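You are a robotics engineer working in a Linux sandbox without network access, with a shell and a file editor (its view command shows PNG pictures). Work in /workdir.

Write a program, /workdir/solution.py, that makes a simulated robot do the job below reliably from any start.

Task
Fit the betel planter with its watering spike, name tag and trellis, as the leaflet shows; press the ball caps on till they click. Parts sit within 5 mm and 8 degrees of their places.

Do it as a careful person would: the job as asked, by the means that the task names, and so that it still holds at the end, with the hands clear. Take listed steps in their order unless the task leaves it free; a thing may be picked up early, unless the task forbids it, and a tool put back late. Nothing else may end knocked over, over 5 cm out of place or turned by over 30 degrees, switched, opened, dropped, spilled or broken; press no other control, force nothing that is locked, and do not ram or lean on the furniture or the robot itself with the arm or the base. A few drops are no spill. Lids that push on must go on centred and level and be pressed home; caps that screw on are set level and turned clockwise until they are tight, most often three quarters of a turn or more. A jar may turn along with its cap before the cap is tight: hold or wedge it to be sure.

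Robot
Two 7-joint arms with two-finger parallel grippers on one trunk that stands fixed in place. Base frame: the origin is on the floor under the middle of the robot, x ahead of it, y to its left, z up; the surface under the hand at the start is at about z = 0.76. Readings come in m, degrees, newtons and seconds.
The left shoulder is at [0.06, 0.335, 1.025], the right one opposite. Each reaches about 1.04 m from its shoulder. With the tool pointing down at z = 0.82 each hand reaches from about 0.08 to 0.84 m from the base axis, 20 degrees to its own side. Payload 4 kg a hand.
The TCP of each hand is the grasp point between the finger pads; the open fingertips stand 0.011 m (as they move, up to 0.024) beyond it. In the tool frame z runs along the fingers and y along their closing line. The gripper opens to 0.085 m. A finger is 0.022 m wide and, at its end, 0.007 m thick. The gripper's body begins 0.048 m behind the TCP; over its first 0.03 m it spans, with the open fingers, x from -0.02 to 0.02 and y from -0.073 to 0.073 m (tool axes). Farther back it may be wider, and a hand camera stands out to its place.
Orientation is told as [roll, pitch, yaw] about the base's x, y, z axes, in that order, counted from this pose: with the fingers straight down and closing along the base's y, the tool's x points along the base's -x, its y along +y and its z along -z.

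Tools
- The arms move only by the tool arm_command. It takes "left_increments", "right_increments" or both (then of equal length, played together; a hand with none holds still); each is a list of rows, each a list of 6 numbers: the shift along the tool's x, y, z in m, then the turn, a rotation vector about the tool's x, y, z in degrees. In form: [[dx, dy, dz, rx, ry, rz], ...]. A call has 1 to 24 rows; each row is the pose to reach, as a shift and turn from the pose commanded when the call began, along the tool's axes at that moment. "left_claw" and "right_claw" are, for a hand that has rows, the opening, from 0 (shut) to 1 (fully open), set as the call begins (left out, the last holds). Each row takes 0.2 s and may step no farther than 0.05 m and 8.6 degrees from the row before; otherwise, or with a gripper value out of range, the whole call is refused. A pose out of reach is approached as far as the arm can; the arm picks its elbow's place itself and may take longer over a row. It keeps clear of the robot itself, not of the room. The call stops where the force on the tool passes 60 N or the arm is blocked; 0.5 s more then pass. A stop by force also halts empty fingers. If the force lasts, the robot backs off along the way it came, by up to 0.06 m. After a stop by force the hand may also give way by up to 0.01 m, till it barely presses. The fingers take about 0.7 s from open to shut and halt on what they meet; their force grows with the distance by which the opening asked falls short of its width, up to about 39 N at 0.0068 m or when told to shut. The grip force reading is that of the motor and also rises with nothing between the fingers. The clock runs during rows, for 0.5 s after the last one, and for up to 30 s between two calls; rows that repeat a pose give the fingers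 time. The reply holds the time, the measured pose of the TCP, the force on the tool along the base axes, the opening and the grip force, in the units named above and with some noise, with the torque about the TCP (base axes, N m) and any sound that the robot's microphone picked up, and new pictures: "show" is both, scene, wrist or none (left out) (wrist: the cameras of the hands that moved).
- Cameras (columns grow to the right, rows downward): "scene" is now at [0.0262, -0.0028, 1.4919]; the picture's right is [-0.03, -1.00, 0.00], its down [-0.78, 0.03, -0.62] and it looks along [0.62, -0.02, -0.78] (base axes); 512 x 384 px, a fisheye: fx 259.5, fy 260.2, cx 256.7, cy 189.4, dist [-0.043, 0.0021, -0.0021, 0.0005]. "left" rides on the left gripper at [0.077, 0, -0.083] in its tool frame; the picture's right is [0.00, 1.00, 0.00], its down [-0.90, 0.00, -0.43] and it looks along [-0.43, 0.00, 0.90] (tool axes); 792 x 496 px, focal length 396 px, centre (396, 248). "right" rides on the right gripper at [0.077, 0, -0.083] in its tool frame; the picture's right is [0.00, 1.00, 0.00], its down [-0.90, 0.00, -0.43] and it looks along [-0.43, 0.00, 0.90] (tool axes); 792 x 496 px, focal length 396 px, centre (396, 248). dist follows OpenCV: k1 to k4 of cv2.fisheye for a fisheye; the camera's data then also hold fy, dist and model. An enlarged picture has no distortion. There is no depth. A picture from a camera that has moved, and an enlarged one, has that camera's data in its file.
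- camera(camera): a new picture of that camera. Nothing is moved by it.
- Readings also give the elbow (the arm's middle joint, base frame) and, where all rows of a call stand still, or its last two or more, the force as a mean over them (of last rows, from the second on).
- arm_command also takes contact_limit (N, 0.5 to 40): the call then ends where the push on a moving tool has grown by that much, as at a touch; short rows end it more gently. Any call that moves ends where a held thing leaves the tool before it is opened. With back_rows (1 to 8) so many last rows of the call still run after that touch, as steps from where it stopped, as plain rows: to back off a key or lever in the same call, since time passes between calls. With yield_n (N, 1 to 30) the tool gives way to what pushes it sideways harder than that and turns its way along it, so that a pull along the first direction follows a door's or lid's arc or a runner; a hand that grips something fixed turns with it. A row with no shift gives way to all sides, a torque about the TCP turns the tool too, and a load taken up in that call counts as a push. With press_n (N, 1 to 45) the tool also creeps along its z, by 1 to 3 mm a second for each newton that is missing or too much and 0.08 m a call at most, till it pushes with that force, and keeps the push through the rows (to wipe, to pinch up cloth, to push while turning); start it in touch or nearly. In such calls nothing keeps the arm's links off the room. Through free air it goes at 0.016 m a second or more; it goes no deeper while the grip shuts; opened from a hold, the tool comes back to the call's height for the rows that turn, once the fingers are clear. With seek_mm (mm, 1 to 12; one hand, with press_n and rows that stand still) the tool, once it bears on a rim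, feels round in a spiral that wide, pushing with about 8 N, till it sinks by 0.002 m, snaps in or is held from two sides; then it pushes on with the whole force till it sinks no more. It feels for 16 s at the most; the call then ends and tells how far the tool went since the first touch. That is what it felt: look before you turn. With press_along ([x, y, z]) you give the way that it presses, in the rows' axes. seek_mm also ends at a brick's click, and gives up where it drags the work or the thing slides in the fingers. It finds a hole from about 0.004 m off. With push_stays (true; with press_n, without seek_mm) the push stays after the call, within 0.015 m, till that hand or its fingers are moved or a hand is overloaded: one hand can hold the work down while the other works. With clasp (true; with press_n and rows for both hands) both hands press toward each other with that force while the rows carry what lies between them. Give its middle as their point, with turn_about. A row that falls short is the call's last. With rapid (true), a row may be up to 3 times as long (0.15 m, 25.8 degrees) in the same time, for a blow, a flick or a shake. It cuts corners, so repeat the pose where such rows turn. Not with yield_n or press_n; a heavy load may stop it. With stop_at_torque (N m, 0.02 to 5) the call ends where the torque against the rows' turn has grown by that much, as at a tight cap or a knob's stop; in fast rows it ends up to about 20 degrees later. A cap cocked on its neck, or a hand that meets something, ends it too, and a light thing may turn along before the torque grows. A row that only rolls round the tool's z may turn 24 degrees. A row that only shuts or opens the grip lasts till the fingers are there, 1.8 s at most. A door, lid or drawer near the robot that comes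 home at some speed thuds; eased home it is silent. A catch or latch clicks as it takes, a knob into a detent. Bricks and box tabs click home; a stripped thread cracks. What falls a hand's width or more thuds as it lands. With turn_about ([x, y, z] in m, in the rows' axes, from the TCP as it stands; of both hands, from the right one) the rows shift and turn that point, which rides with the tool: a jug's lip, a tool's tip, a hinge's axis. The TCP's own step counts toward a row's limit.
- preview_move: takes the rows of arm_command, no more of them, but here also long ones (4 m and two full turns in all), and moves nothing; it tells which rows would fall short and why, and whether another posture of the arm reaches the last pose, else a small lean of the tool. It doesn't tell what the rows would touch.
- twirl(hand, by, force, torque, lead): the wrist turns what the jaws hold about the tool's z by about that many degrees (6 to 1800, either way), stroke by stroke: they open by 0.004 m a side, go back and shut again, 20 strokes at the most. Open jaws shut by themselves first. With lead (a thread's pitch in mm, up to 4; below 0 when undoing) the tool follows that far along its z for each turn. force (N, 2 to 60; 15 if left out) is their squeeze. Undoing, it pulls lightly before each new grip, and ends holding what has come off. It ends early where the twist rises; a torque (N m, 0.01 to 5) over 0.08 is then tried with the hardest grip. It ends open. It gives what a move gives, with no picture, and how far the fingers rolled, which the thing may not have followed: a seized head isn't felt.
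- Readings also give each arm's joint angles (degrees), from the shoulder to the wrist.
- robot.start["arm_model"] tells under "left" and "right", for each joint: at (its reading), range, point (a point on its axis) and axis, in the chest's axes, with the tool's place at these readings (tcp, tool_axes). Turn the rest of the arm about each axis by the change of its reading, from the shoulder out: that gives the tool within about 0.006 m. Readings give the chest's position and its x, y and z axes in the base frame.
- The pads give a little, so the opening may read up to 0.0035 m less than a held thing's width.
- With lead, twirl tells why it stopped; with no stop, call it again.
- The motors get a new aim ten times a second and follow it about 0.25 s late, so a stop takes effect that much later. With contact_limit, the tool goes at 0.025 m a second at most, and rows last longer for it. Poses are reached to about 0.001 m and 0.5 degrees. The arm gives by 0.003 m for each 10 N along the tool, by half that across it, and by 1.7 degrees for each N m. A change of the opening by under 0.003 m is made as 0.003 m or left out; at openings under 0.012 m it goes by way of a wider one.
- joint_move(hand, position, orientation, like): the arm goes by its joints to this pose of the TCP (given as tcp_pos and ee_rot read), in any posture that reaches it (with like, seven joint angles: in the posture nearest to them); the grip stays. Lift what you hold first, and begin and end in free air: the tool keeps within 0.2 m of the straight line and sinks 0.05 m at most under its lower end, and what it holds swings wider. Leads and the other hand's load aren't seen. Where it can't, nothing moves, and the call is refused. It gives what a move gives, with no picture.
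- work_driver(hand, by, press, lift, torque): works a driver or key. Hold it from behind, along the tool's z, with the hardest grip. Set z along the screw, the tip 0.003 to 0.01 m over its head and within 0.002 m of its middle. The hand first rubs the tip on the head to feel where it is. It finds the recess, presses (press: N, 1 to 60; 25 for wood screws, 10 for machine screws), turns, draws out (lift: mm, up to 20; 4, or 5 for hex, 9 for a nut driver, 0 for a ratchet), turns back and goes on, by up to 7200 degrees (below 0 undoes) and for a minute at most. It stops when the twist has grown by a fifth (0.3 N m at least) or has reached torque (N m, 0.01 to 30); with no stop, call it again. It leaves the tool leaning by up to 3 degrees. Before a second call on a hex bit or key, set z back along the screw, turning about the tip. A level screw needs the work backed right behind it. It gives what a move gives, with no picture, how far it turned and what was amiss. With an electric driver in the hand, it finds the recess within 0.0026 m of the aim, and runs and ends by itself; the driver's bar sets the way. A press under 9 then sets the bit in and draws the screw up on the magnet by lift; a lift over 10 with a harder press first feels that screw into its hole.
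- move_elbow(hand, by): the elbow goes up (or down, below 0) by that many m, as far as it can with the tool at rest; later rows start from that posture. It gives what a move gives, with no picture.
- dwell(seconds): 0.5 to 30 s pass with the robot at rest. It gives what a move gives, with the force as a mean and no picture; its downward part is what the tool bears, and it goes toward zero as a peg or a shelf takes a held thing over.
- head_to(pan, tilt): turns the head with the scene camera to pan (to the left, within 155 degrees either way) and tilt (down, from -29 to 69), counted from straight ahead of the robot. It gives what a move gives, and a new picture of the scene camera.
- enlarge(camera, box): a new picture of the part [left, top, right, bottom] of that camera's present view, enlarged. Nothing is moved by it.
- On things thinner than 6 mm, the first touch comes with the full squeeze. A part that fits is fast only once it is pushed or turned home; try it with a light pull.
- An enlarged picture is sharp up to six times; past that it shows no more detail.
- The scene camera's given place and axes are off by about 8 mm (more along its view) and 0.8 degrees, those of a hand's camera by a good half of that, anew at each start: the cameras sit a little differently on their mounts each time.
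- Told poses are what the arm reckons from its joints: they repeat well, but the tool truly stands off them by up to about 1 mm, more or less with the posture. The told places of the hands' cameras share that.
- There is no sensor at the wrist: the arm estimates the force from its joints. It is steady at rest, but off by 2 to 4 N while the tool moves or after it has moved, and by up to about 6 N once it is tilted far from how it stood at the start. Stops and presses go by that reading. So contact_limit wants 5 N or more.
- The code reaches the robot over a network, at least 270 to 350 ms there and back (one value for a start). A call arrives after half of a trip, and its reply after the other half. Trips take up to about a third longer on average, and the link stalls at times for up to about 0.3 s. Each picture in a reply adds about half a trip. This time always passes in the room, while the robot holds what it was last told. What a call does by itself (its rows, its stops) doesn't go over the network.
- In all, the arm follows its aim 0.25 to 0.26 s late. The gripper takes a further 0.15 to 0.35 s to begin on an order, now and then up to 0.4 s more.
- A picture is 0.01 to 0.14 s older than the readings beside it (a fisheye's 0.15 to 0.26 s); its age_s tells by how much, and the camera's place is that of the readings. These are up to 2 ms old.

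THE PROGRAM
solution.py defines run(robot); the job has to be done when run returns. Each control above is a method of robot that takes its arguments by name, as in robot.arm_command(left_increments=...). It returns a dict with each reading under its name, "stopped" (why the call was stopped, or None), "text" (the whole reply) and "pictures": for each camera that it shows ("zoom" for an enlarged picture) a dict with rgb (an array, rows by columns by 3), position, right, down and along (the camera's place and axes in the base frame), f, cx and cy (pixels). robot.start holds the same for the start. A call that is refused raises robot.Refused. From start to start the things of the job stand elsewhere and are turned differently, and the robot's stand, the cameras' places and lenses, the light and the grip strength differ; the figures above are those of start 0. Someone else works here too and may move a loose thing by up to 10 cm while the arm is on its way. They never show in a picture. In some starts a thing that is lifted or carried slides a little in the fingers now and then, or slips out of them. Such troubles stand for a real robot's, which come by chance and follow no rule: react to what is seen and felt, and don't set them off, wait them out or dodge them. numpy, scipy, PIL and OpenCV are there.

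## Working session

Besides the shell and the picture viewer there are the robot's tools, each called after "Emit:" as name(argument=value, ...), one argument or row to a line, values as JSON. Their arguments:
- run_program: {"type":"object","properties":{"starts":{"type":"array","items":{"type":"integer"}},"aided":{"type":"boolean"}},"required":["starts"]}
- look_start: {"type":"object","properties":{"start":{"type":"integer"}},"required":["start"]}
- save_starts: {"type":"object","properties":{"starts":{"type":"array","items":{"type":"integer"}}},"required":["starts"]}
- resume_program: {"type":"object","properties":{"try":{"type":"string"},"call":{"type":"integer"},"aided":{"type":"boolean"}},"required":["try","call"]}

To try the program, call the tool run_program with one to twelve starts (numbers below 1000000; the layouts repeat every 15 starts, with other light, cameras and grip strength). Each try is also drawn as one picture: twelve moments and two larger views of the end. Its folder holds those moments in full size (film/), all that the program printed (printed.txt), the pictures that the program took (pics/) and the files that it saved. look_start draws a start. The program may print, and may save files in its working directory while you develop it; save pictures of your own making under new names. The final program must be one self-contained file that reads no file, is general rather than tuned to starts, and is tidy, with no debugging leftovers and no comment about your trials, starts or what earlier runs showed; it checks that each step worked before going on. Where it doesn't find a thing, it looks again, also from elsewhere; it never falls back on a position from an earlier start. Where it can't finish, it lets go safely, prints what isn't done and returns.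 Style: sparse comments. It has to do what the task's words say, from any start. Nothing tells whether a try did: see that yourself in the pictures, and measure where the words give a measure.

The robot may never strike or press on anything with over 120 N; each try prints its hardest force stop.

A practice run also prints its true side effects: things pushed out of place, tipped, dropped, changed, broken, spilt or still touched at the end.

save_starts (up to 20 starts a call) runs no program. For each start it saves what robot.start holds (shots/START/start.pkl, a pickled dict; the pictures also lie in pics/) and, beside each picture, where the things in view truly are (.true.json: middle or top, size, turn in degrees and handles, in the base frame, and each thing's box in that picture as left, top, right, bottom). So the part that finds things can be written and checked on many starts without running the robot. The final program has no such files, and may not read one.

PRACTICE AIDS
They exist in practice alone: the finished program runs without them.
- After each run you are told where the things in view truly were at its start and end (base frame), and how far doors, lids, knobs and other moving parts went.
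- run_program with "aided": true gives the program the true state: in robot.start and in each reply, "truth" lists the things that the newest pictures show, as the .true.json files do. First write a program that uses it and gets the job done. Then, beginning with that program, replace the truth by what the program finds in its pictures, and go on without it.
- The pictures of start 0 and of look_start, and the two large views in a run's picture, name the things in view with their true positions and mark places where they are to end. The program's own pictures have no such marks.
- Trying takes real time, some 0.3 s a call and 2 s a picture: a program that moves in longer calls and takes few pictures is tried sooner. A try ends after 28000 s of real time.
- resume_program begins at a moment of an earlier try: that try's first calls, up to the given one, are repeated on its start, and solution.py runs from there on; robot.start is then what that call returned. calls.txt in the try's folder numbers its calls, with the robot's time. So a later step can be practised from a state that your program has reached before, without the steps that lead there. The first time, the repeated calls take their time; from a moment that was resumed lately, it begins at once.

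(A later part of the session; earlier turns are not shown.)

```bash
cd /workdir; cat src/a_geometry.py src/b_shapes.py
```

```text
"""Fits the betel planter with its spike, tag and trellis, guided by the two hand cameras."""
import collections
import contextlib
import functools
import itertools

import cv2
import numpy as np
from scipy.optimize import least_squares
from scipy.signal import fftconvolve
from scipy.sparse.csgraph import dijkstra
from scipy.spatial.transform import Rotation

MM = 0.001
DEG = np.pi / 180
EX, EY, UP = np.eye(3)
FINGERS_DOWN = np.diag([-1.0, 1.0, -1.0])


class Failed(Exception):
    """A step that did not work out."""


class Lost(Failed):
    """A part that is nowhere to be seen or cannot be got at."""


class NoWay(Failed):
    """A place that the arm cannot get to."""


# ---------------------------------------------------------------- geometry

def norm(v):
    return np.sqrt(np.einsum('...i,...i', v, v))


def cross(a, b):
    return a[..., [1, 2, 0]] * b[..., [2, 0, 1]] - a[..., [2, 0, 1]] * b[..., [1, 2, 0]]


def unit(v):
    v = np.asarray(v, float)
    return v / np.maximum(norm(v), 1e-12)[..., None]


def turn(vector):
    return Rotation.from_rotvec(vector).as_matrix()


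def rotvec(R):
    return Rotation.from_matrix(R).as_rotvec()


def roll_pitch_yaw(R):
    yaw = np.arctan2(R[1, 0], R[0, 0])
    R = turn(-yaw * UP) @ R
    return np.degrees([np.arctan2(-R[1, 2], R[1, 1]), np.arctan2(-R[2, 0], R[0, 0]), yaw]).tolist()


def frame(p=(0, 0, 0), R=np.eye(3)):
    T = np.eye(4)
    T[:3, :3], T[:3, 3] = R, p
    return T


def spin(degrees, axis=UP):
    return frame(R=turn(axis * degrees * DEG))


def offset(x=0.0, y=0.0, z=0.0):
    return frame(np.array([x, y, z]) * MM)


def inv(T):
    return frame(-T[:3, :3].T @ T[:3, 3], T[:3, :3].T)


def apply(T, P):
    return np.asarray(P, float) @ T[..., :3, :3].swapaxes(-1, -2) + (T[:3, 3] if T.ndim == 2 else T[..., None, :3, 3])


def shifted(T, d):
    T = np.array(T)
    T[..., :3, 3] += d
    return T


def angle(A, B):
    return norm(rotvec(A[:3, :3].T @ B[:3, :3])) / DEG


def hand_pose(p, heading, tilt):
    """Fingers down, then swung up by tilt toward heading; above zero tilt the camera is on top."""
    return frame(p) @ spin(heading + 180) @ spin(tilt, EY) @ frame(R=FINGERS_DOWN)


# ---------------------------------------------------------------- the things

GREEN, BAMBOO, YELLOW, CLAY, WOOD, HOLE, OTHER = range(7)


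class Shape:
    """Upright frusta, each (colour, z0, z1, size at z0, size at z1, x, y) in mm.

    A size is a radius or the half sides of a rectangle. An opening is a thin piece of colour HOLE.
    """

    def __init__(self, *pieces):
        pieces = [p + (0, 0)[len(p) - 5:] for p in pieces]
        self.colour = np.array([p[0] for p in pieces])
        self.round = np.array([np.isscalar(p[3]) for p in pieces])
        self.z = np.array([p[1:3] for p in pieces]) * MM
        self.size = np.array([[np.broadcast_to(s, 2) for s in p[3:5]] for p in pieces]) * MM
        self.xy = np.array([p[5:] for p in pieces]) * MM
        self.slope = (self.size[:, 1] - self.size[:, 0]) / np.diff(self.z)
        self.corners, self.faces = (np.array(a) for a in zip(*map(self._polytope, range(len(pieces)))))
        points = self.corners.reshape(-1, 3)
        self.centre = (points.min(0) + points.max(0)) / 2
        self.radius = norm(points - self.centre).max()

    def _polytope(self, i):
        a = np.arange(24) * 15 * DEG if self.round[i] else np.repeat(np.arange(4), 6) * 90 * DEG
        out = np.c_[np.cos(a), np.sin(a)]
        rim = out if self.round[i] else out + out[:, ::-1] * [-1, 1]
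        corners = np.vstack([np.c_[self.xy[i] + rim * s, np.full(24, z)] for s, z in zip(self.size[i], self.z[i])])
        slope = out ** 2 @ self.slope[i]
        sides = np.c_[out, -slope, out @ self.xy[i] + out ** 2 @ self.size[i, 0] - slope * self.z[i, 0]]
        faces = np.vstack([sides, [0, 0, -1, -self.z[i, 0]], [0, 0, 1, self.z[i, 1]]])
        return corners, faces / norm(faces[:, :3])[:, None]

    def height(self, R):
        """Of its centre over the ground that it lies on, turned by R."""
        return -((self.corners - self.centre) @ R[2]).min()

    def distance(self, P):
        z = P[:, 2, None]
        size = self.size[:, 0] + self.slope * (np.clip(z, *self.z.T) - self.z[:, 0])[..., None]
        d = np.abs(P[:, None, :2] - self.xy)
        d = np.array([np.where(self.round, norm(d), d[..., 0]) - size[..., 0],
                      np.where(self.round, -1.0, d[..., 1] - size[..., 1]),
                      np.maximum(self.z[:, 0] - z, z - self.z[:, 1])])
        return (np.sqrt((np.maximum(d, 0) ** 2).sum(0)) + np.minimum(d.max(0), 0)).min(1)

    def cast(self, eye, rays, shrink):
        """Distance along each ray to the first piece, and its colour."""
        room = (self.faces[..., 3] - self.faces[..., :3] @ eye).astype('f4')[..., None] - shrink.astype('f4')
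        rate = self.faces[..., :3].astype('f4') @ rays.T.astype('f4') + np.float32(1e-12)
        t = room / rate
        enter, leave = (t * (rate < 0)).max(1), np.where(rate > 0, t, np.inf).min(1)
        enter[enter >= leave] = np.inf
        return enter.min(0), self.colour[enter.argmin(0)]

    @functools.cache
    def samples(self, step):
        """Points and tangents on the rims and corners, and the (piece, height) of points for round pieces' limbs."""
        def shares(length, least, most):
            n = int(np.clip(length / step, least, most))
            return (np.arange(n) + 0.5) / n

        points, tangents, limbs = [], [], []
        for i, corners in enumerate(self.corners):
            if self.round[i]:
                limbs += [(i, s * np.ptp(self.z[i])) for s in shares(np.ptp(self.z[i]), 1, 24)]
                for r, z in zip(self.size[i, :, 0], self.z[i]):
                    a = 2 * np.pi * shares(2 * np.pi * r, 8, 48)
                    points.append(np.c_[self.xy[i] + r * np.c_[np.cos(a), np.sin(a)], np.full(len(a), z)])
                    tangents.append(np.c_[-np.sin(a), np.cos(a), 0 * a])
            else:
                low, high = corners[::6].reshape(2, 4, 3)
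                for a, b in zip([*low, *high, *low], [*np.roll(low, 1, 0), *np.roll(high, 1, 0), *high]):
                    points.append(a + np.outer(shares(norm(b - a), 1, 24), b - a))
                    tangents.append(np.tile(unit(b - a), (len(points[-1]), 1)))
        return np.vstack(points), np.vstack(tangents), np.array(limbs).reshape(-1, 2)

    def edges(self, eye, step):
        points, tangents, limbs = self.samples(step)
        i, height = np.tile(limbs[:, 0].astype(int), 2), np.tile(limbs[:, 1], 2)
        r, slope, to_eye = self.size[i, 0, 0], self.slope[i, 0], eye[:2] - self.xy[i]
        ratio = (r + slope * (eye[2] - self.z[i, 0])) / np.maximum(norm(to_eye), 1e-9)
        a = np.arctan2(to_eye[:, 1], to_eye[:, 0]) + np.arccos(ratio.clip(-1, 1)) * np.repeat([1, -1], len(limbs))
        out, seen = np.c_[np.cos(a), np.sin(a)], np.abs(ratio) < 1
        return (np.vstack([points, np.c_[self.xy[i] + out * (r + slope * height)[:, None], self.z[i, 0] + height][seen]]),
                np.vstack([tangents, unit(np.c_[out * slope[:, None], np.ones(len(i))])[seen]]))


class Rim:
    """The wall of a round dish; it stands in for a Shape."""

    HEIGHT, WIDTH, centre, colour = 21 * MM, 14 * MM, np.zeros(3), [OTHER]

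    def __init__(self, radius):
        self.radius = radius

    def beside(self, P):
        return np.abs(norm(P[:, :2]) - self.radius + self.WIDTH / 2) - self.WIDTH / 2

    def distance(self, P):
        d = np.c_[self.beside(P), P[:, 2] - self.HEIGHT] - 2.5 * MM
        return norm(np.maximum(d, 0)) + np.minimum(d.max(1), 0)

    def cast(self, eye, rays, shrink):
        t = (self.HEIGHT - eye[2]) / np.minimum(rays[:, 2], -1e-3)
        return np.where(self.beside(eye + rays * t[:, None]) < -shrink, t, np.inf), np.full(len(rays), OTHER)


def rod(colour, z0, z1, size, x=0, y=0):
    return colour, z0, z1, size, size, x, y


def hole(z, size, x=0, y=0):
    return rod(HOLE, z - 0.05, z + 0.05, size, x, y)


def pin(z0, z1, x=0):
    return rod(GREEN, z0, z1 - 2, 4.5, x), (GREEN, z1 - 2, z1, 4.5, 3.5, x, 0)


PARTS = {'rung': 2, 'long cane': 2, 'short cane': 2, 'tag': 1, 'spike': 1, 'cap': 2}
SOCKET, SLOT, PEGS, TAG_HOLDER = (-36, -30), (34, -34), (-75, 75), (60, 65)
STAND_PEGS = (-85, 60), (0, 60), (-85, -30), (0, -30)
SHAPES = {
    'planter': Shape(
        (CLAY, 0, 74, (96, 51), (103, 57)), rod(OTHER, 74, 75, (98, 52)),
        *(rod(CLAY, 74, 82, (105, 4), 0, y) for y in (-56, 56)), *(rod(CLAY, 74, 82, (3.5, 52), x) for x in (-101.5, 101.5)),
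        *(piece for x in PEGS for piece in (rod(GREEN, 75, 90, 9, x), *pin(90, 115, x))),
        rod(GREEN, 75, 80, 12.6, *SOCKET), hole(80, 8.6, *SOCKET),
        rod(GREEN, 75, 80.5, (9.5, 5.5), *SLOT), hole(80.5, (6.5, 2.5), *SLOT)),
    'plant': Shape(
        rod(OTHER, 75, 100, 4, 2, 22), rod(OTHER, 100, 152, (30, 12), -10, 14), rod(OTHER, 104, 168, (9, 7), 29, 13),
        (OTHER, 152, 168, (26, 10.5), (20, 9), -4, 16), rod(OTHER, 168, 176, (22, 7.5), 7, 17),
        rod(OTHER, 176, 183, (16, 6), 4, 18.5), rod(OTHER, 183, 188, (6, 3), -1, 19)),
    'rack': Shape(
        rod(OTHER, 0, 8, (150, 110)), *(rod(WOOD, 8, 18, (4, 55), x, -40) for x in (-50, 50)),
        rod(WOOD, 8, 45, 14.7, -60, 65), hole(45, 8.7, -60, 65), rod(WOOD, 8, 38, (12.5, 8.3), *TAG_HOLDER)),
    'stand': Shape(rod(OTHER, 0, 8, (150, 110)), *(rod(OTHER, 8, 30, 4.5, *xy) for xy in STAND_PEGS)),
    'leaflet': Shape(rod(OTHER, 0, 320, (30, 230), 25)),
    'clutter': Shape(rod(OTHER, 0, 230, (150, 800), 150)),
    'unknown': Shape(rod(OTHER, 0, 210, (400, 800), 400)),
    'spike': Shape((CLAY, 0, 11.5, 3.8, 7.8), rod(CLAY, 11.5, 32, 7.8), (CLAY, 32, 44, 7.8, 18), rod(CLAY, 44, 68, 18),
                   hole(68, 14.8)),
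    'tag': Shape((YELLOW, 0, 8, (1.5, 1.8), (6, 1.8)), rod(YELLOW, 8, 52, (6, 1.8)), rod(YELLOW, 52, 78, (22.8, 1.8))),
    'long cane': Shape(rod(BAMBOO, 0, 110, 8.5), *pin(110, 143)),
    'short cane': Shape(rod(BAMBOO, 0, 70, 8.5), *pin(70, 89)),
    'rung': Shape(rod(BAMBOO, 0, 8, (95, 11)), *(hole(z, 5.4, x) for z in (0, 8) for x in PEGS)),
    'cap': Shape(rod(GREEN, 0, 12, 8.5), (GREEN, 12, 16, 8.5, 11.3), rod(GREEN, 16, 25.5, 11.3),
                 (GREEN, 25.5, 31, 11.3, 4.5), hole(0, 5.2)),
}

# Per kind: its main colour, and the ways it can rest as (roll, tilt, the yaws to try).
LOOKS = {
    'planter': (CLAY, [(0, 0, range(0, 360, 8))]),
    'rack': (WOOD, [(0, 0, range(0, 360, 6))]),
    'spike': (CLAY, [(0, 0, [0]), (0, 73, range(0, 360, 20)), (0, 180, [0])]),
    'tag': (YELLOW, [(0, 0, range(0, 180, 12)), (90, 0, range(0, 360, 15)), (0, 68, range(0, 360, 15)),
                     (0, 90, range(0, 360, 15)), (0, 180, range(0, 180, 15))]),
    'long cane': (BAMBOO, [(0, 0, [0]), (0, 90, range(0, 360, 8))]),
    'short cane': (BAMBOO, [(0, 0, [0]), (0, 90, range(0, 360, 12))]),
    'rung': (BAMBOO, [(0, 0, range(0, 180, 6)), (90, 0, range(0, 180, 6)), (180, 0, [])]),
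    'cap': (GREEN, [(0, 0, [0]), (0, 96, range(0, 360, 30)), (0, 80, []), (0, 141, range(0, 360, 45)), (0, 180, [0])]),
}


@functools.cache
def resting_axes(roll, tilt, yaw):
    return Rotation.from_euler('xyz', [roll, tilt, yaw], degrees=True).as_matrix()


def turns(kind):
    """The turns that leave a part as it is."""
    poses = np.array([spin(a) for a in range(0, 360, 15 if SHAPES[kind].round.all() else 180)])
    return np.vstack([poses, poses @ offset(z=8) @ spin(180, EX)]) if kind == 'rung' else poses


class Thing:
    def __init__(self, kind, pose, shape=None):
        self.kind, self.shape, self.pose, self.sure, self.close_ups = kind, shape or SHAPES[kind], pose, True, []

    @property
    def centre(self):
        return apply(self.pose, self.shape.centre)

    @property
    def surface(self):
        return apply(self.pose, self.shape.edges(EX, 8 * MM)[0])

    def turn_by(self, vector, pivot):
        self.pose = frame(pivot, turn(vector)) @ frame(-pivot) @ self.pose

    def settled(self):
        """Copies of it in each of the resting attitudes that it is near."""
        pose, copies = self.pose, []
        if self.shape.round.all():
            pose = pose @ spin(np.arctan2(-pose[2, 1], -pose[2, 0]) / DEG)
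        for roll, tilt in {(roll * sign, tilt) for roll, tilt, _ in LOOKS[self.kind][1] for sign in (1, -1)}:
            up = pose[:3, :3] @ resting_axes(roll, tilt, 0)[2]
            if up[2] > np.cos(25 * DEG):
                copies.append(Thing(self.kind, self.pose))
                copies[-1].turn_by(cross(up, UP), self.centre)
        return copies


def cast(things, eye, rays, shrink):
    depth, colour = np.full(len(rays), np.inf), np.full(len(rays), OTHER)
    for thing in things:
        to = thing.centre - eye
        near = np.flatnonzero(to @ to - np.maximum(rays @ to, 0) ** 2 < thing.shape.radius ** 2)
        if len(near):
            R = thing.pose[:3, :3]
            t, c = thing.shape.cast((eye - thing.pose[:3, 3]) @ R, rays[near] @ R, shrink[near])
            first = t < depth[near]
            depth[near[first]], colour[near[first]] = t[first], c[first]
    return depth, colour


def clearance(P, radius, things, table):
    """The free room round each ball; beyond 4 cm it is not told exactly."""
    room = P[..., 2] - table
    for thing in things:
        near = norm(P - thing.centre) - radius < thing.shape.radius + 0.04
        if near.any():
            room[near] = np.minimum(room[near], thing.shape.distance(apply(inv(thing.pose), P[near])))
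    return room - radius


def finger_reach(gap):
    """How far the fingertips stand beyond the TCP."""
    return (np.sqrt(57.5 ** 2 - (gap / MM / 2 - 5.7) ** 2) - 33) * MM


def finger_balls(gap):
    """Both fingers and their linkage as balls (x, y, z, radius) in the tool frame."""
    y, z, swing = gap / MM / 2, finger_reach(gap) / MM, 0.68 - 0.8 * gap / 0.085
    heel, knuckle = np.array([y + 25.5, z - 51]), np.array([30.6 + 31.7 * np.cos(swing), 31.7 * np.sin(swing) - 83.5])
    pivot, root = np.array([y + 7.5, z - 44.5]), np.array([13.2, -77.5])
    balls = [(x, y + 3.5, z - back, 3.5) for x in (-8, -2.7, 2.7, 8) for back in (3, 9, 15, 21, 27, 33)]
    balls += [(x, y + out, z - back, r) for x in (-6, 6)
              for out, back, r in ((8, 15.5, 5), (8, 22, 5), (10, 33, 7), (17, 43, 8))]
    balls += [(x, *(heel + (knuckle - heel) * s), 9) for x in (-6, 6) for s in (0, 0.33, 0.67, 1)]
    balls += [(x, *(pivot + (root - pivot) * s), 7) for x in (-12, 0, 12) for s in (0, 0.3, 0.6)]
    balls = np.array(balls) * MM
    return np.vstack([balls, balls * [1, -1, 1, 1]])


def hand_balls(*gaps):
    """The fingers at these openings, the palm, the wrist, and the camera with its housing."""
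    body = ([(0, y, -85, 24) for y in (-35, 35)] + [(0, 0, -100, 38), (0, 0, -125, 42)]
            + [(0, 0, -z, 50) for z in (165, 210, 255)] + [(-42, 0, -z, 28) for z in (92, 122)]
            + [(80, y, -85, 29) for y in (-8, 8)] + [(50, 0, -105, 22)] + [(56, y, -140, 35) for y in (-24, 24)])
    return np.vstack([*map(finger_balls, gaps), np.array(body) * MM])
```

```bash
cd /workdir; cat src/c_vision.py
```

```text
# ---------------------------------------------------------------- vision

# Per colour: hue, its tolerance, and the saturations between which it becomes certain.
COLOURS = np.array([(133, 24, 0.15, 0.3), (39.5, 5.5, 0.18, 0.33), (47.5, 5.5, 0.2, 0.35),
                    (14, 6, 0.22, 0.42), (31, 5, 0.18, 0.33)], 'f4')


def likeness(hsv, colour):
    hue, width, pale, sure = np.moveaxis(COLOURS[colour], -1, 0)
    off = np.square((hsv[..., 0] - hue) / width)
    return ((hsv[..., 1] - pale) / (sure - pale)).clip(0, 1) * (hsv[..., 2] / 12 - 1).clip(0, 1) / (1 + off * off * off)


def told_pose(picture):
    axes = np.stack([picture['right'], picture['down'], picture['along']], 1)
    return frame(picture['position'], Rotation.from_matrix(axes).as_matrix())


class Camera:
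    """A hand camera: its told place on the hand, its error on the mount and its colour cast."""

    def __init__(self, picture, hand):
        self.on_hand, self.mount, self.white = inv(hand) @ told_pose(picture), np.eye(4), np.ones(3, 'f4')
        self.lens = {key: picture[key] for key in ('rgb', 'f', 'cx', 'cy')}


class View:
    """A hand camera's picture, or without one, what it would see from that pose of the hand."""

    def __init__(self, camera, hand, gap, picture=None):
        lens = picture or camera.lens
        self.camera, self.hand, self.rgb, self.f = camera, hand, np.asarray(lens['rgb']), lens['f']
        self.middle, self.size = np.array([lens['cx'], lens['cy']]) - 0.5, np.array(self.rgb.shape[1::-1])
        balls = finger_balls(gap)
        self.fingers, self.held = np.c_[apply(hand, balls[:, :3]), balls[:, 3]], []

    @property
    def pose(self):
        return self.hand @ self.camera.on_hand @ self.camera.mount

    @property
    def eye(self):
        return self.pose[:3, 3]

    def image(self):
        image = self.rgb.astype('f4') / self.camera.white
        # In bright light the warm colours lose their red first.
        burnt = (self.rgb[..., 0] > 249) & (image[..., 2] < 0.75 * image[..., 1])
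        image[..., 0] = np.maximum(image[..., 0], 1.15 * image[..., 1] * burnt)
        return cv2.GaussianBlur(image, (0, 0), 0.7)

    def project(self, P):
        pose = self.pose
        c = (P - pose[:3, 3]) @ pose[:3, :3]
        return self.middle + self.f * c[..., :2] / np.maximum(c[..., 2:], MM)

    def rays(self, pixels):
        pose = self.pose
        return (pixels - self.middle) / self.f @ pose[:3, :2].T + pose[:3, 2]

    def hit(self, pixels, z):
        """Where the pixels' rays meet the level z."""
        rays, eye = self.rays(pixels), self.eye
        return eye + rays * ((z - eye[2]) / np.minimum(rays[..., 2], -1e-3))[..., None]

    def shows(self, P):
        eye, pixels = self.eye, self.project(P)
        to = self.fingers[:, :3] - eye
        along = unit(P - eye) @ to.T
        hidden = (along ** 2 > norm(to) ** 2 - self.fingers[:, 3] ** 2) & (along < norm(P - eye)[:, None])
        return ((pixels > 3) & (pixels < self.size - 4)).all(1) & ~hidden.any(1)

    def paint(self, thing, scale):
        """The thing's pieces as (colour, polygon), farthest first."""
        shape = thing.shape
        order = np.argsort(-np.abs(shape.z.mean(1) - apply(inv(thing.pose), self.eye)[2]))
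        corners = (self.project(apply(thing.pose, shape.corners)).clip(-2000, 3000) + 0.5) * scale - 0.5
        return [(int(shape.colour[i]), cv2.convexHull(corners[i].round().astype('i4'))[:, 0])
                for i in order if shape.colour[i] != HOLE]

    def outline(self, thing, others, only=None):
        """The thing's visible edges: points, directions across them, and the colours behind and ahead."""
        eye = self.eye
        pixel = norm(thing.centre - eye) / self.f
        P, tangent = thing.shape.edges(apply(inv(thing.pose), eye), round(3 * pixel / MM + 0.5) * MM)
        P = apply(thing.pose, P)
        across = cross(tangent @ thing.pose[:3, :3].T, unit(P - eye))
        keep = self.shows(P) & (norm(across) > 0.15)
        P, across = P[keep], unit(across[keep])
        beside = across * max(1.2 * pixel, 0.5 * MM)
        world = [thing] + [other for other in others + self.held if other is not thing]
        depth, colours = cast(world, eye, unit(np.vstack([P, P - beside, P + beside]) - eye),
                              np.repeat([0.2 * MM, 0, 0], len(P)))
        colours = colours.reshape(3, -1)[1:].T
        own = np.isin(colours, only or thing.shape.colour) & (colours < HOLE)
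        keep = (depth[:len(P)] > norm(P - eye) - 0.5 * MM) & (colours[:, 0] != colours[:, 1]) & own.any(1)
        return P[keep], across[keep], colours[keep]

    def edge_evidence(self, P, across, colours, reach):
        """Offsets across each edge, and at each of them its sharpness and the expected change of colour."""
        pixels = self.project(P)
        step = (self.project(P + across * MM) - pixels) / MM
        offsets = np.maximum(0.5 / norm(step), reach / 20)[:, None] * np.arange(-24, 25)
        at = (pixels[:, None] + offsets[..., None] * step[:, None]).astype('f4')
        strip = cv2.remap(self.image, at, None, cv2.INTER_LINEAR, borderMode=cv2.BORDER_REPLICATE)
        hsv, colours = cv2.cvtColor(strip, cv2.COLOR_RGB2HSV), colours.T[..., None]
        behind, ahead = likeness(hsv, np.minimum(colours, WOOD)) * (colours < HOLE)
        into_hole = (colours[1] == HOLE) * 1.5 - (colours[0] == HOLE) * 1.5
        darker = np.log((hsv[:, :-8, 2] + 3) / (hsv[:, 8:, 2] + 3)) * into_hole
        own = np.maximum(behind[:, :-8], ahead[:, 8:])
        change = np.max([behind[:, :-8] - behind[:, 8:], ahead[:, 8:] - ahead[:, :-8], own * darker], 0).clip(0, 1)
        slope = norm(strip[:, 5:-3] - strip[:, 3:-5]) * own * (0.15 + change)
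        return offsets[:, 4:-4], slope / (slope.max(1, keepdims=True) + 6), change


def fit(thing, views, others, slack, reach=5 * MM, only=None, pivot=None):
    """Moves the thing onto its edges in the views; slack is its freedom in mm and degrees, in the frame pivot if given.

    Returns the share of its outline that the pictures bear out.
    """
    slack, moved = np.repeat([MM, DEG], 3) * slack, np.zeros(6)
    for span in (reach, reach * 0.5, reach * 0.25):
        about = frame(thing.centre) if pivot is None else pivot
        axes, centre, rows, seeing = about[:3, :3], about[:3, 3], [], []
        for view in views:
            P, across, colours = view.outline(thing, others, only)
            if len(P):
                seeing.append(view)
                rows.append((np.c_[across @ axes, cross(P - centre, across) @ axes], norm(P - view.eye) / view.f,
                             *view.edge_evidence(P, across, colours, span)))
        if sum(len(r[0]) for r in rows) < 10:
            return 0.0
        J, pixel, offsets, evidence, change = (np.concatenate(a) for a in zip(*rows))
        views, step, each, noise = seeing, np.zeros(6), np.arange(len(J)), 0.6 * pixel + 0.3 * MM
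        for width in span * np.array([1, 0.7, 0.5, 0.35, 0.25]):
            width = np.maximum(width, noise)
            off = (offsets - (J @ step)[:, None]) / width[:, None]
            best = (evidence * np.exp(-off ** 2 / 2)).argmax(1).clip(1, offsets.shape[1] - 2)
            a, b, c = (evidence[each, best + k] for k in (-1, 0, 1))
            peak = ((a - c) / np.minimum(2 * (a - 2 * b + c), -1e-6)).clip(-1, 1)
            found = offsets[each, best] + peak * (offsets[:, 1] - offsets[:, 0])
            weight = b / (1 + ((found - J @ step) / width) ** 2) ** 2 / noise ** 2
            step = np.linalg.solve(J.T * weight @ J + np.diag(slack ** -2), J.T * weight @ found - moved / slack ** 2)
        moved += step
        thing.turn_by(axes @ step[3:], centre)
        thing.pose = shifted(thing.pose, axes @ step[:3])
    borne_out = np.minimum(2 * change[each, best], 1) * np.exp(-((found - J @ step) / noise) ** 2 / 2)
    return borne_out.sum() / (len(J) + 10)


def ground_under(thing, others, table):
    """The height of the soil, board or table that lies under all of the thing."""
    P, tops = thing.surface * (1, 1, 0), table + MM * np.array([75, 8])
    return next((z for z in tops if clearance(P + (z - 2 * MM) * UP, 0, others, 0).max() < 0), table)


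def refine(thing, views, others, table):
    """Fits a loose thing, at rest if that suits the views as well as leaning does; returns the support."""
    lean = 0.1 if thing.kind in ('planter', 'rack') else 8
    for reach in (5 * MM, 3 * MM):
        support = fit(thing, views, others, (3, 3, 2, lean, lean, 5), reach)
    options = [(fit(copy, views, others, (3, 3, 2, 0.02, 0.02, 5), 3 * MM), copy.pose) for copy in thing.settled()]
    support, thing.pose = max([*options, (support - 0.05, thing.pose)], key=lambda option: option[0])
    sunk = ground_under(thing, others, table) - thing.surface[:, 2].min()
    if thing.kind in PARTS and MM < sunk < 8 * MM:
        thing.pose = shifted(thing.pose, (sunk - MM / 2) * UP)
        fit(thing, views, others, (3, 3, 0.01, 0.02, 0.02, 5), 4 * MM)
    return support


def guesses(kind, view, others, levels, within):
    """Scored resting poses that match the colours which the other things leave unexplained."""
    shape, (main, rests) = SHAPES[kind], LOOKS[kind]
    scale = min(1.0, max(view.eye[2] - levels[0], 0.05) / view.f / (0.8 * MM + shape.radius / 45))
    hsv = cv2.cvtColor(cv2.resize(view.image, None, fx=scale, fy=scale, interpolation=cv2.INTER_AREA), cv2.COLOR_RGB2HSV)
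    like = {colour: likeness(hsv, colour) for colour in set(shape.colour) - {HOLE, OTHER}}
    explained = np.zeros(hsv.shape[:2], 'u1')
    for other in others:
        if main in other.shape.colour:
            for colour, polygon in view.paint(other, scale):
                if colour == main:
                    cv2.fillConvexPoly(explained, polygon, 1)
    like[main][cv2.dilate(explained, np.ones((3, 3))) > 0] *= 0.4
    _, _, stats, middles = cv2.connectedComponentsWithStats((like[main] > 0.55).astype('u1'))
    pixels, found = (middles + 0.5) / scale - 0.5, []
    least = 300 if kind == 'planter' else 15
    blobs = [b for b in 1 + np.argsort(-stats[1:, 4]) if stats[b, 4] > least and within(view.hit(pixels[b], levels[0]))]
    for blob, level, (roll, tilt, yaws) in itertools.product(blobs[:6], levels, rests):
        z = level + shape.height(resting_axes(roll, tilt, 0))
        spot, scored = view.hit(pixels[blob], z), []
        for R in (resting_axes(roll, tilt, yaw) for yaw in yaws):
            score, shift = match(view.paint(Thing(kind, frame(spot - R @ shape.centre, R)), scale), like, stats[blob])
            scored.append((score, frame(view.hit(pixels[blob] + shift / scale, z) - R @ shape.centre, R)))
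        found += [s for i, s in enumerate(scored) if s[0] >= max(0.15, scored[i - 1][0], scored[(i + 1) % len(scored)][0])]
    return found


def match(polygons, like, blob):
    """Slides painted polygons over a blob; returns the best score and its shift."""
    points = np.vstack([p for _, p in polygons])
    corner, size = points.min(0) - 3, np.ptp(points, axis=0) + 7
    if size.max() > 400:
        return 0.0, np.zeros(2)
    stencil = np.full(size[::-1], OTHER, 'u1')
    for colour, polygon in polygons:
        cv2.fillConvexPoly(stencil, polygon - corner, colour)
    play = np.minimum(np.abs(blob[2:4] - size) // 2 + size // 6 + 2, 60)
    window, score = tuple(int(n) for n in size + 2 * play), 0
    for colour, seen in like.items():
        inside = (stencil == colour).astype('f4')
        seen = cv2.warpAffine(seen, np.c_[np.eye(2), play - corner], window, flags=cv2.INTER_NEAREST)
        score = score + cv2.matchTemplate(seen, 2 * inside - 0.7 * cv2.dilate(inside, np.ones((7, 7))), cv2.TM_CCORR)
    _, best, _, at = cv2.minMaxLoc(score)
    return best / 1.3 / max((stencil != OTHER).sum(), 1), at - play


def can_lie(thing, others, table):
    """False for a thing that floats, or is sunk in the table or in a part."""
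    P, parts = thing.surface, [other for other in others if other.kind in PARTS and thing.kind in PARTS]
    return (P[:, 2].min() > table - 8 * MM and clearance(P, 0, others, table).min() < 13 * MM
            and clearance(P, 0, parts, 0).min() > -3 * MM and clearance(thing.centre[None], 0, parts, 0)[0] > 0)


def find(kind, views, others, table, levels, count, within):
    """Up to count things of this kind that the views show besides the others, the surest first."""
    downward = [view for view in views if view.pose[2, 2] < -0.87] or views
    poses = sorted((g for view in downward for g in guesses(kind, view, others, levels, within)), key=lambda g: -g[0])
    lean, tried, fitted = 0.1 if kind in ('planter', 'rack') else 8, [], []
    for _, pose in poses:
        thing = Thing(kind, pose)
        if len(tried) >= 6 + 6 * count or any(
                norm(thing.centre - t.centre) < 8 * MM and angle(pose, t.pose) < 25 for t in tried):
            continue
        tried.append(Thing(kind, pose))
        support = fit(thing, views, others, (10, 10, 6, lean, lean, 10), reach=9 * MM)
        if support > 0.25:
            support = refine(thing, views, others, table)
        if support > 0.4 and can_lie(thing, others, table):
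            fitted.append((support, thing))
    things = []
    for support, thing in sorted(fitted, key=lambda f: -f[0]):
        if len(things) < count and clearance(thing.centre[None], 0, things, 0)[0] > 4 * MM:
            things.append(thing)
            thing.sure = support > 0.6
            thing.support = support  #dev
    find.debug = fitted  #dev
    return things


def white_balance(views):
    pixels = np.vstack([view.rgb[::4, ::4].reshape(-1, 3) for view in views]).astype('f4')
    pixels = pixels[(pixels.max(1) < 245) & (pixels.min(1) > 50)]
    return np.median(pixels / pixels[:, 1:2], 0)


def common_marks(views):
    """For each two views, the pixels at which they show the same spots."""
    sift, found, pairs = cv2.SIFT_create(1500, contrastThreshold=0.02), [], []
    for view in views:
        keys, marks = sift.detectAndCompute(cv2.cvtColor(view.rgb, cv2.COLOR_RGB2GRAY), None)
        if len(keys) > 20:
            found.append((view, np.array([k.pt for k in keys]) - 0.25, marks))
    for (a, pixels_a, marks_a), (b, pixels_b, marks_b) in itertools.combinations(found, 2):
        matches = np.array([(m.queryIdx, m.trainIdx) for m, n in cv2.BFMatcher().knnMatch(marks_a, marks_b, k=2)
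                            if m.distance < 0.8 * n.distance], int).reshape(-1, 2)
        pairs.append((a, pixels_a[matches[:, 0]], b, pixels_b[matches[:, 1]]))
    return pairs


def calibrate(cameras, pairs, table):
    """Fits the cameras' mounts and the table's height so that the cloth's pattern agrees in all views."""
    flat = []
    for a, u, b, v in pairs:
        close = np.flatnonzero(norm(a.hit(u, table) - b.hit(v, table)) < 0.03)
        if len(close) >= 15:
            close = close[::1 + len(close) // 80]
            flat.append((a, u[close], b, v[close]))

    def misfit(x):
        for camera, error in zip(cameras, x[1:].reshape(-1, 6)):
            camera.mount = frame(error[:3] * MM, turn(error[3:] * 0.1 * DEG))
        z = table + x[0] * MM
        return np.concatenate([(a.hit(u, z) - b.hit(v, z))[:, :2].ravel() / MM for a, u, b, v in flat] + [x / 20])

    x = np.zeros(1 + 6 * len(cameras))
    for scale in (4, 1, 0.5):
        x = least_squares(misfit, x, loss='cauchy', f_scale=scale, max_nfev=15).x
    log('calibration', x, np.median(np.abs(misfit(x))), len(flat))  #dev
    if np.median(np.abs(misfit(x))) > 2 or len(flat) < 6:
        raise Failed('the cameras do not agree on the table')
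    return table + x[0] * MM


class Cloth:
    """Where the table is bare, as its pattern agrees between views, and where strange things such as dishes stand."""

    CELL, CORNER, HEIGHT, RIM = 2 * MM, np.array([0.3, -0.9]), 30 * MM, 8 * MM

    def __init__(self, views, table, known):
        self.table, cells = table, np.moveaxis(np.indices((400, 900)), 0, -1)
        self.points = np.dstack([self.CORNER + self.CELL * cells, np.full(cells.shape[:2], table)])
        tops = [np.tanh((top - cv2.GaussianBlur(top, (0, 0), 1.5)) / 0.03) * seen for top, seen in self.from_above(views, 0)]
        agreed = np.max([cv2.blur(a * b, (9, 9)) for a, b in itertools.combinations(tops, 2)], 0) > 0.35
        covered = clearance(self.points + 4 * MM * UP, 0, known, 0) < 0.015
        labels = cv2.connectedComponents((agreed | covered).astype('u1'))[1]
        ground = labels == 1 + np.bincount(labels.ravel())[1:].argmax()
        self.bare = self.depth(self.depth(ground) > -0.02) - 0.02
        behind_front_edge = np.maximum.accumulate(self.bare > 0)
        self.strange = self.depth(self.depth(behind_front_edge & (self.bare <= 0)) > 0.03) + 0.03

    def from_above(self, views, height):
        """Each view's brightness at that height over the cells, and which of them it covers."""
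        for view in views:
            pixels = view.project(self.points + height * UP).astype('f4')
            yield (np.log(cv2.remap(view.image, pixels, None, cv2.INTER_LINEAR).sum(2) + 30),
                   (np.abs(pixels - view.middle) < view.middle - 12).all(2))

    def dishes(self, views):
        """The circles round strange things along which edges run in all views."""
        edges, count = 0, 0.5
        for top, seen in self.from_above(views, Rim.HEIGHT):
            slope = np.square(np.gradient(top, axis=0) + 1j * np.gradient(top, axis=1))
            edges, count = edges + seen * slope / (np.abs(slope) + 1e-3), count + seen
        around, radii = np.add.outer(np.arange(-80, 81), np.arange(-80, 81) * 1j), np.arange(30, 80)
        rings = (np.maximum(1 - np.abs(np.abs(around) - r), 0) * np.exp(-2j * np.angle(around)) for r in radii)
        length = np.array([fftconvolve(edges / count, ring, 'same').real for ring in rings])
        length *= self.CELL * (self.strange > 0.02)
        while length.max() > 0.22:
            r, i, j = np.unravel_index(length.argmax(), length.shape)
            length[:, norm(self.points - self.points[i, j]) < radii[r] * self.CELL] = 0
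            yield Thing('dish', frame(self.points[i, j]), Rim(radii[r] * self.CELL))

    def depth(self, mask):
        """How far each cell lies inside the mask; below zero outside."""
        inside, outside = (cv2.distanceTransform(m.astype('u1'), cv2.DIST_L2, 5) for m in (mask, ~mask))
        return (inside - outside) * self.CELL

    def at(self, field, P):
        cell = ((P[..., :2] - self.CORNER) / self.CELL).round().astype(int).clip(0, np.array(field.shape) - 1)
        return field[cell[..., 0], cell[..., 1]]

    def risk(self, hands, balls):
        """A cost for each pose of the hand that comes near a strange thing, whose rim may overhang."""
        P = apply(hands, balls[:, :3])
        room = np.maximum(-self.at(self.strange, P) - self.RIM, P[..., 2] - self.table - self.HEIGHT) - balls[:, 3]
        return np.clip(2 - room.min(-1) / (2 * MM), 0, 12)


def leaflet_pose(pairs, table, behind):
    """The plane through most of the raised marks beyond x = behind; None if there is none."""
    points = []
    for a, u, b, v in pairs:
        ray_a, ray_b, base = unit(a.rays(u)), unit(b.rays(v)), b.eye - a.eye
        n = cross(ray_a, ray_b)
        P = a.eye + ray_a * ((cross(base, ray_b) * n).sum(1) / (norm(n) ** 2 + 1e-9))[:, None]
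        points.append(P[(np.abs(unit(n) @ base) < 2 * MM) & (norm(n) > 0.12) & (P[:, 2] > table + 0.02)
                        & (P[:, 2] < table + 0.3) & (P[:, 0] > behind) & (P[:, 0] < behind + 0.4)])
    P = np.vstack(points)
    best = P[:0], None
    for yaw, tilt in itertools.product(range(-30, 31, 2), range(0, 46, 3)):
        R = resting_axes(0, tilt, yaw)
        close = np.abs((P @ R[:, 0])[:, None] - P[::3] @ R[:, 0]) < 5 * MM
        if close.size and close.sum(0).max() > len(best[0]):
            best = P[close[:, close.sum(0).argmax()]], R
    P, R = best
    if len(P) < 30:
        return None
    middle = R @ np.percentile(P @ R, [3, 97], axis=0).mean(0)
    return frame(middle + R[:, 2] * (table - middle[2]) / R[2, 2], R)
```

```bash
cd /workdir; cat src/d_arm.py
```

```text
# ---------------------------------------------------------------- the arms

FULLY_OPEN = 0.085
BRUSH = -2 * MM  # room that is accepted as a last resort


def ways(poses, backs, ups):
    """For each pose: itself drawn back along the tool by each of backs, then raised by each of ups."""
    return np.stack([poses @ offset(z=-b / MM) for b in backs] + [shifted(poses, UP * u) for u in ups], 1)


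class Hold:
    """A part between the pads: grip is its pose in the hand as last seen, anchor as it was known best."""

    def __init__(self, kind, grip, width):
        self.kind, self.grip, self.anchor, self.width = kind, grip, grip, width

    def part(self, hand):
        return Thing(self.kind, hand @ self.grip)


class Chain:
    """One arm's joints, evaluated for many postures at once."""

    SEEDS = np.radians([[0, 30, -30, 85, 10, 65, roll] for roll in (-110, 0, 110)]
                       + [[0, 50, -30, 90, 30, -50, roll] for roll in (-90, 90)]
                       + [[0, 60, -70, 90, *wrist, roll] for wrist in ((100, 60), (-80, -60)) for roll in (-90, 90)])

    def __init__(self, start, name):
        model, chest = start['arm_model'][name], frame(start['chest position'], np.array(start['chest axes']).T)
        self.side = 1 if name == 'left' else -1
        self.at, (self.low, self.high) = np.radians(model['at']), np.radians(model['range']).T
        self.point, self.axis = apply(chest, model['point']), unit(np.array(model['axis']) @ chest[:3, :3].T)
        self.tool = chest @ frame(model['tcp'], Rotation.from_matrix(np.array(model['tool_axes']).T).as_matrix())
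        self.wrist = apply(inv(self.tool), self.point[5])
        self.span = norm(self.point[3] - self.point[1]) + norm(self.point[5] - self.point[3])
        self.skew = cross(np.eye(3)[None], self.axis[:, None])

    def forward(self, q):
        """The tool's poses, and each joint's point and axis."""
        R, t, points, axes = np.tile(np.eye(3), (len(q), 1, 1)), np.zeros((len(q), 3)), [], []
        for a, point, axis, K in zip((q - self.at).T[..., None, None], self.point, self.axis, self.skew):
            points.append(R @ point + t)
            axes.append(R @ axis)
            R = R @ (np.eye(3) + np.sin(a) * K + (1 - np.cos(a)) * (K @ K))
            t = points[-1] - R @ point
        T = np.tile(np.eye(4), (len(q), 1, 1))
        T[:, :3, :3], T[:, :3, 3] = R, t
        return T @ self.tool, np.stack(points, 1), np.stack(axes, 1)

    def solve(self, goals, q, steps, comfort=0.0):
        """Postures for the goals from q on, and their degrees to spare (below zero if out of reach).

        With comfort, the spare joint is used to keep off the joints' ends and the elbow up.
        """
        for i in range(steps + 1):
            T, P, A = self.forward(q)
            e = np.c_[goals[:, :3, 3] - T[:, :3, 3], 0.3 * rotvec(goals[:, :3, :3] @ T[:, :3, :3].swapaxes(1, 2))]
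            spare = np.minimum(q - self.low, self.high - q)
            if i == steps:
                spare[:, 3] = np.minimum(spare[:, 3], q[:, 3] - 0.3)
                return q, np.where(norm(e) < MM, spare.min(1) / DEG, -90)
            J = np.concatenate([cross(A, T[:, None, :3, 3] - P), 0.3 * A], 2).swapaxes(1, 2)
            weighted = np.clip(spare / 0.15, 0.03, 1)[..., None] * J.swapaxes(1, 2)
            inverse = weighted @ np.linalg.inv(J @ weighted + 3e-4 * np.eye(6))
            dq = inverse @ (e / np.maximum(norm(e) / 0.15, 1)[:, None])[..., None]
            if comfort and i < steps - 4:
                wish = np.exp((self.low - q) / 0.3) - np.exp((q - self.high) / 0.3)
                wish[:, :3] += cross(A[:, :3], P[:, 3:4] - P[:, :3]) @ [0, 0.3 * self.side, 0.6]
                dq += comfort * (np.eye(7) - inverse @ J) @ wish[..., None]
            q = np.clip(q + dq[..., 0].clip(-0.5, 0.5), self.low, self.high)

    def within_reach(self, goals):
        return norm(goals[..., :3, :3] @ self.wrist + goals[..., :3, 3] - self.point[1]) < self.span

    def by_head(self, q):
        """True for postures with the elbow swung in toward the head."""
        return self.forward(q)[1][:, 3, 1] * self.side < 0.08

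    def easiest(self, goals):
        n = len(self.SEEDS)
        q, spare = self.solve(np.repeat(goals, n, 0), np.tile(self.SEEDS, (len(goals), 1)), 26, 0.4)
        strain = np.abs(q - self.SEEDS[1]) @ [2, 2, 2, 0, 5, 2, 1] - np.minimum(spare, 22) + 15 * self.by_head(q)
        return q.reshape(-1, n, 7)[np.arange(len(goals)), strain.reshape(-1, n).argmin(1)]


class Arm:
    def __init__(self, robot, name, world):
        self.robot, self.name, self.world, self.reply = robot, name, world, robot.start
        self.chain, self.aim = Chain(robot.start, name), self.pose
        self.camera = Camera(robot.start['pictures'][name], self.pose)
        self.hold, self.sounds = None, ''

    @property
    def pose(self):
        R = Rotation.from_euler('xyz', self.reply[self.name + '_ee_rot'], degrees=True).as_matrix()
        return frame(self.reply[self.name + '_tcp_pos'], R @ FINGERS_DOWN)

    @property
    def q(self):
        return np.radians(self.reply[self.name + '_joint angles'])

    @property
    def gap(self):
        return float(np.clip(self.reply[self.name + '_finger_gap'], 0, FULLY_OPEN))

    def view_from(self, hand, picture=None):
        view = View(self.camera, hand, self.gap, picture)
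        if self.hold:
            view.held = [self.hold.part(hand)]
        return view

    def call(self, control, **arguments):
        try:
            reply = getattr(self.robot, control)(**arguments)
        except self.robot.Refused as refusal:
            raise NoWay(f'{control} was refused: {refusal}') from refusal
        self.sounds += ''.join(line for line in reply['text'].splitlines() if 'heard' in line)
        return reply

    def command(self, rows, **options):
        self.reply = self.call('arm_command', **{self.name + '_increments': rows}, **options)

    def look(self):
        picture = self.call('camera', camera=self.name)['pictures'][self.name]
        return self.view_from(told_pose(picture) @ inv(self.camera.on_hand), picture)

    def jaws(self, gap):
        self.command([[0] * 6], **{self.name + '_claw': float(min(gap / FULLY_OPEN, 1))})

    def press_down(self, force):
        self.command([[0] * 6] * 7, press_n=force, press_along=(-self.pose[2, :3]).tolist())
        self.aim = self.pose
        return self.reply['stopped']

    def line(self, *goals, step=0.03, **options):
        """Straight moves through the goals; returns why they were stopped, if they were."""
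        poses = []
        for a, b in zip((self.aim, *goals), goals):
            n = 1 + int(max(norm(b[:3, 3] - a[:3, 3]) / step, angle(a, b) / 5))
            turned = rotvec(a[:3, :3].T @ b[:3, :3])
            poses += [frame(a[:3, 3] + s * (b - a)[:3, 3], a[:3, :3] @ turn(s * turned)) for s in np.arange(1, n + 1) / n]
        for i in range(0, len(poses), 24):
            moves = inv(self.aim) @ np.array(poses[i:i + 24])
            self.command(np.c_[moves[:, :3, 3], rotvec(moves[:, :3, :3]) / DEG].tolist(), **options)
            self.aim = poses[i:i + 24][-1]
            stopped = self.reply['stopped'] or ('out of reach' in self.reply['text'] and 'out of reach')
            if stopped:
                log('stopped', stopped[:60], (self.pose - self.aim)[:3, 3] / MM, self.reply[self.name + '_force'])  #dev
                self.aim = self.pose
                return stopped
        return None

    def move(self, *goals, **options):
        stopped = self.line(*goals, **options)
        if stopped:
            raise Failed(f'the {self.name} arm was stopped: {stopped}')

    @property
    def balls(self):
        load = [self.hold.part(np.eye(4)).surface] if self.hold else []
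        return np.vstack([hand_balls(self.gap), *(np.c_[P, np.full(len(P), MM)] for P in load)])

    def forearm_room(self, q):
        joints = self.chain.forward(q)[1]
        P = joints[:, 3:4] + (joints[:, 5:6] - joints[:, 3:4]) * np.linspace(0, 1, 6)[:, None]
        return clearance(P, 0.06, self.world.things, self.world.table).min(1)

    def postures(self, ways, room):
        """Cost and joint angles for working along each way: a row of nearby poses with that much room."""
        cost, q = np.full(len(ways), np.inf), np.zeros((len(ways), 7))
        free, n = np.flatnonzero((room > BRUSH) & self.chain.within_reach(ways).all(1)), ways.shape[1]
        if len(free):
            q[free] = self.chain.easiest(ways[free, 0])
            along, spare = self.chain.solve(ways[free].reshape(-1, 4, 4), np.repeat(q[free], n, 0), 10, 0.2)
            spare = np.where(self.forearm_room(along) > 0.01, spare, -90).reshape(-1, n).min(1)
            cramped = (np.maximum(10 - room[free] / MM, 0) / 7) ** 2 + 9 * (room[free] < 0.8 * MM)
            strained = (np.maximum(30 - spare, 0) / 18) ** 2 + 4 * self.chain.by_head(q[free])
            cost[free] = np.where(spare > 3, cramped + strained, np.inf)
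        return cost, q

    def posture(self, goal, near):
        return self.chain.solve(goal[None], near[None], 12, 0.2)[0][0]

    def hops(self, a, b, stride):
        """Postures from a to b, so close together that the tool goes nearly straight between them."""
        start, middle, end = self.chain.forward(np.linspace(a, b, 3))[0][:, :3, 3]
        bulge = norm(middle - (start + end) / 2)
        return np.linspace(a, b, 2 + int(max(np.abs(b - a).max() / (stride * DEG), np.sqrt(bulge / 0.02))))[1:]

    def travel(self, goal, q):
        """Goes by the joints to the pose goal in posture q, by a way that touches nothing."""
        for margin, stride in ((0.025, 70), (0.014, 30), (0.006, 15)):
            corners = self.route(q, margin)
            if corners is None:
                continue
            way = np.vstack([self.hops(a, b, stride) for a, b in zip(corners, corners[1:])])
            log('travel', self.name, round(margin / MM), len(corners) - 1, len(way), ((q - self.q) / DEG).round(), (q / DEG).round())  #dev
            try:
                for pose, posture in zip([*self.chain.forward(way)[0][:-1], goal], way):
                    self.hop(pose, posture)
                return
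            except NoWay:
                log('REFUSED', (self.q / DEG).round(), (posture / DEG).round())  #dev
                if np.abs(q - self.q).max() < 20 * DEG:
                    return self.move(goal)
        raise NoWay(f'the {self.name} arm has no free way')

    def hop(self, goal, q):
        self.reply = self.call('joint_move', hand=self.name, position=goal[:3, 3].tolist(),
                               orientation=roll_pitch_yaw(goal[:3, :3] @ FINGERS_DOWN), like=(q / DEG).tolist())
        self.aim = self.pose if self.reply['stopped'] else goal
        if np.abs(self.q - q).max() > 12 * DEG: log('POSTURE OFF', ((self.q - q) / DEG).round(), (q / DEG).round())  #dev
        if self.reply['stopped']:
            raise Failed(f'the {self.name} arm was stopped: {self.reply["stopped"]}')

    def route(self, goal, margin):
        """The postures at the corners of the shortest way to the posture goal that keeps this margin, if any."""
        ends, balls = np.array([self.q, goal]), self.balls

        def room(q):
            T = self.chain.forward(q)[0]
            return np.minimum(self.world.room(T, balls), self.forearm_room(q)), T[:, :3, 3]

        def free(a, b):
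            free_room, places = room(np.linspace(a, b, 3 + int(np.abs(b - a).max() / (1.5 * DEG))))
            needed = np.minimum(end_room - 2 * MM + 0.2 * norm(places[:, None] - end_places), margin).min(1)
            over_table = not self.hold or places[:, 0].min() > min(end_places[:, 0].min(), 0.5) - 0.08
            return over_table and (free_room > needed).all()

        end_room, end_places = room(ends)
        if free(*ends):
            return ends
        lifts = [(x, 0, z) for z in (0, 0.05, 0.1, 0.17, 0.25, 0.33) for x in (0, -0.09, -0.2)]
        mids = np.repeat(np.vstack([np.linspace(*ends, 4), self.chain.SEEDS[:3]]), len(lifts), 0)
        goals = shifted(self.chain.forward(mids)[0], np.tile(lifts, (7, 1)))
        backed = ways(self.chain.forward(ends)[0], (0.05, 0.1, 0.16), ()).reshape(-1, 4, 4)
        vias, spare = self.chain.solve(np.vstack([goals, backed]), np.vstack([mids, np.repeat(ends, 3, 0)]), 12, 0.2)
        via_room, places = room(vias)
        nodes = np.vstack([ends, vias[(spare > 0) & (via_room > 0.01) & (places[:, 0] > 0.25) & ~self.chain.by_head(vias)]])
        length = np.abs(nodes[:, None] - nodes).max(2) + 0.2 * norm(nodes[:, None] - nodes) + 0.2
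        is_free = functools.cache(lambda a, b: free(nodes[a], nodes[b]))
        while True:
            total, after = dijkstra(length, indices=1, return_predecessors=True)
            if np.isinf(total[0]) or is_free.cache_info().currsize > 400:
                return None
            path = [0]
            while path[-1] != 1:
                path.append(after[path[-1]])
            blocked = next((leg for leg in zip(path, path[1:]) if not is_free(*sorted(leg))), None)
            if blocked is None:
                return nodes[path]
            length[blocked] = length[blocked[::-1]] = np.inf

    def visit(self, goals, penalty=0.0):
        """Travels to the best of the poses that it can get to; False if there is none."""
        goals = np.array(goals)
        cost, q = self.postures(goals[:, None], self.world.room(goals, self.balls) - 0.012)
        cost += penalty + 0.2 * np.abs(q - self.q).max(1)
        for i in np.argsort(cost)[:3]:
            if np.isfinite(cost[i]):
                with contextlib.suppress(NoWay):
                    self.travel(goals[i], q[i])
                    return True
        return False
```

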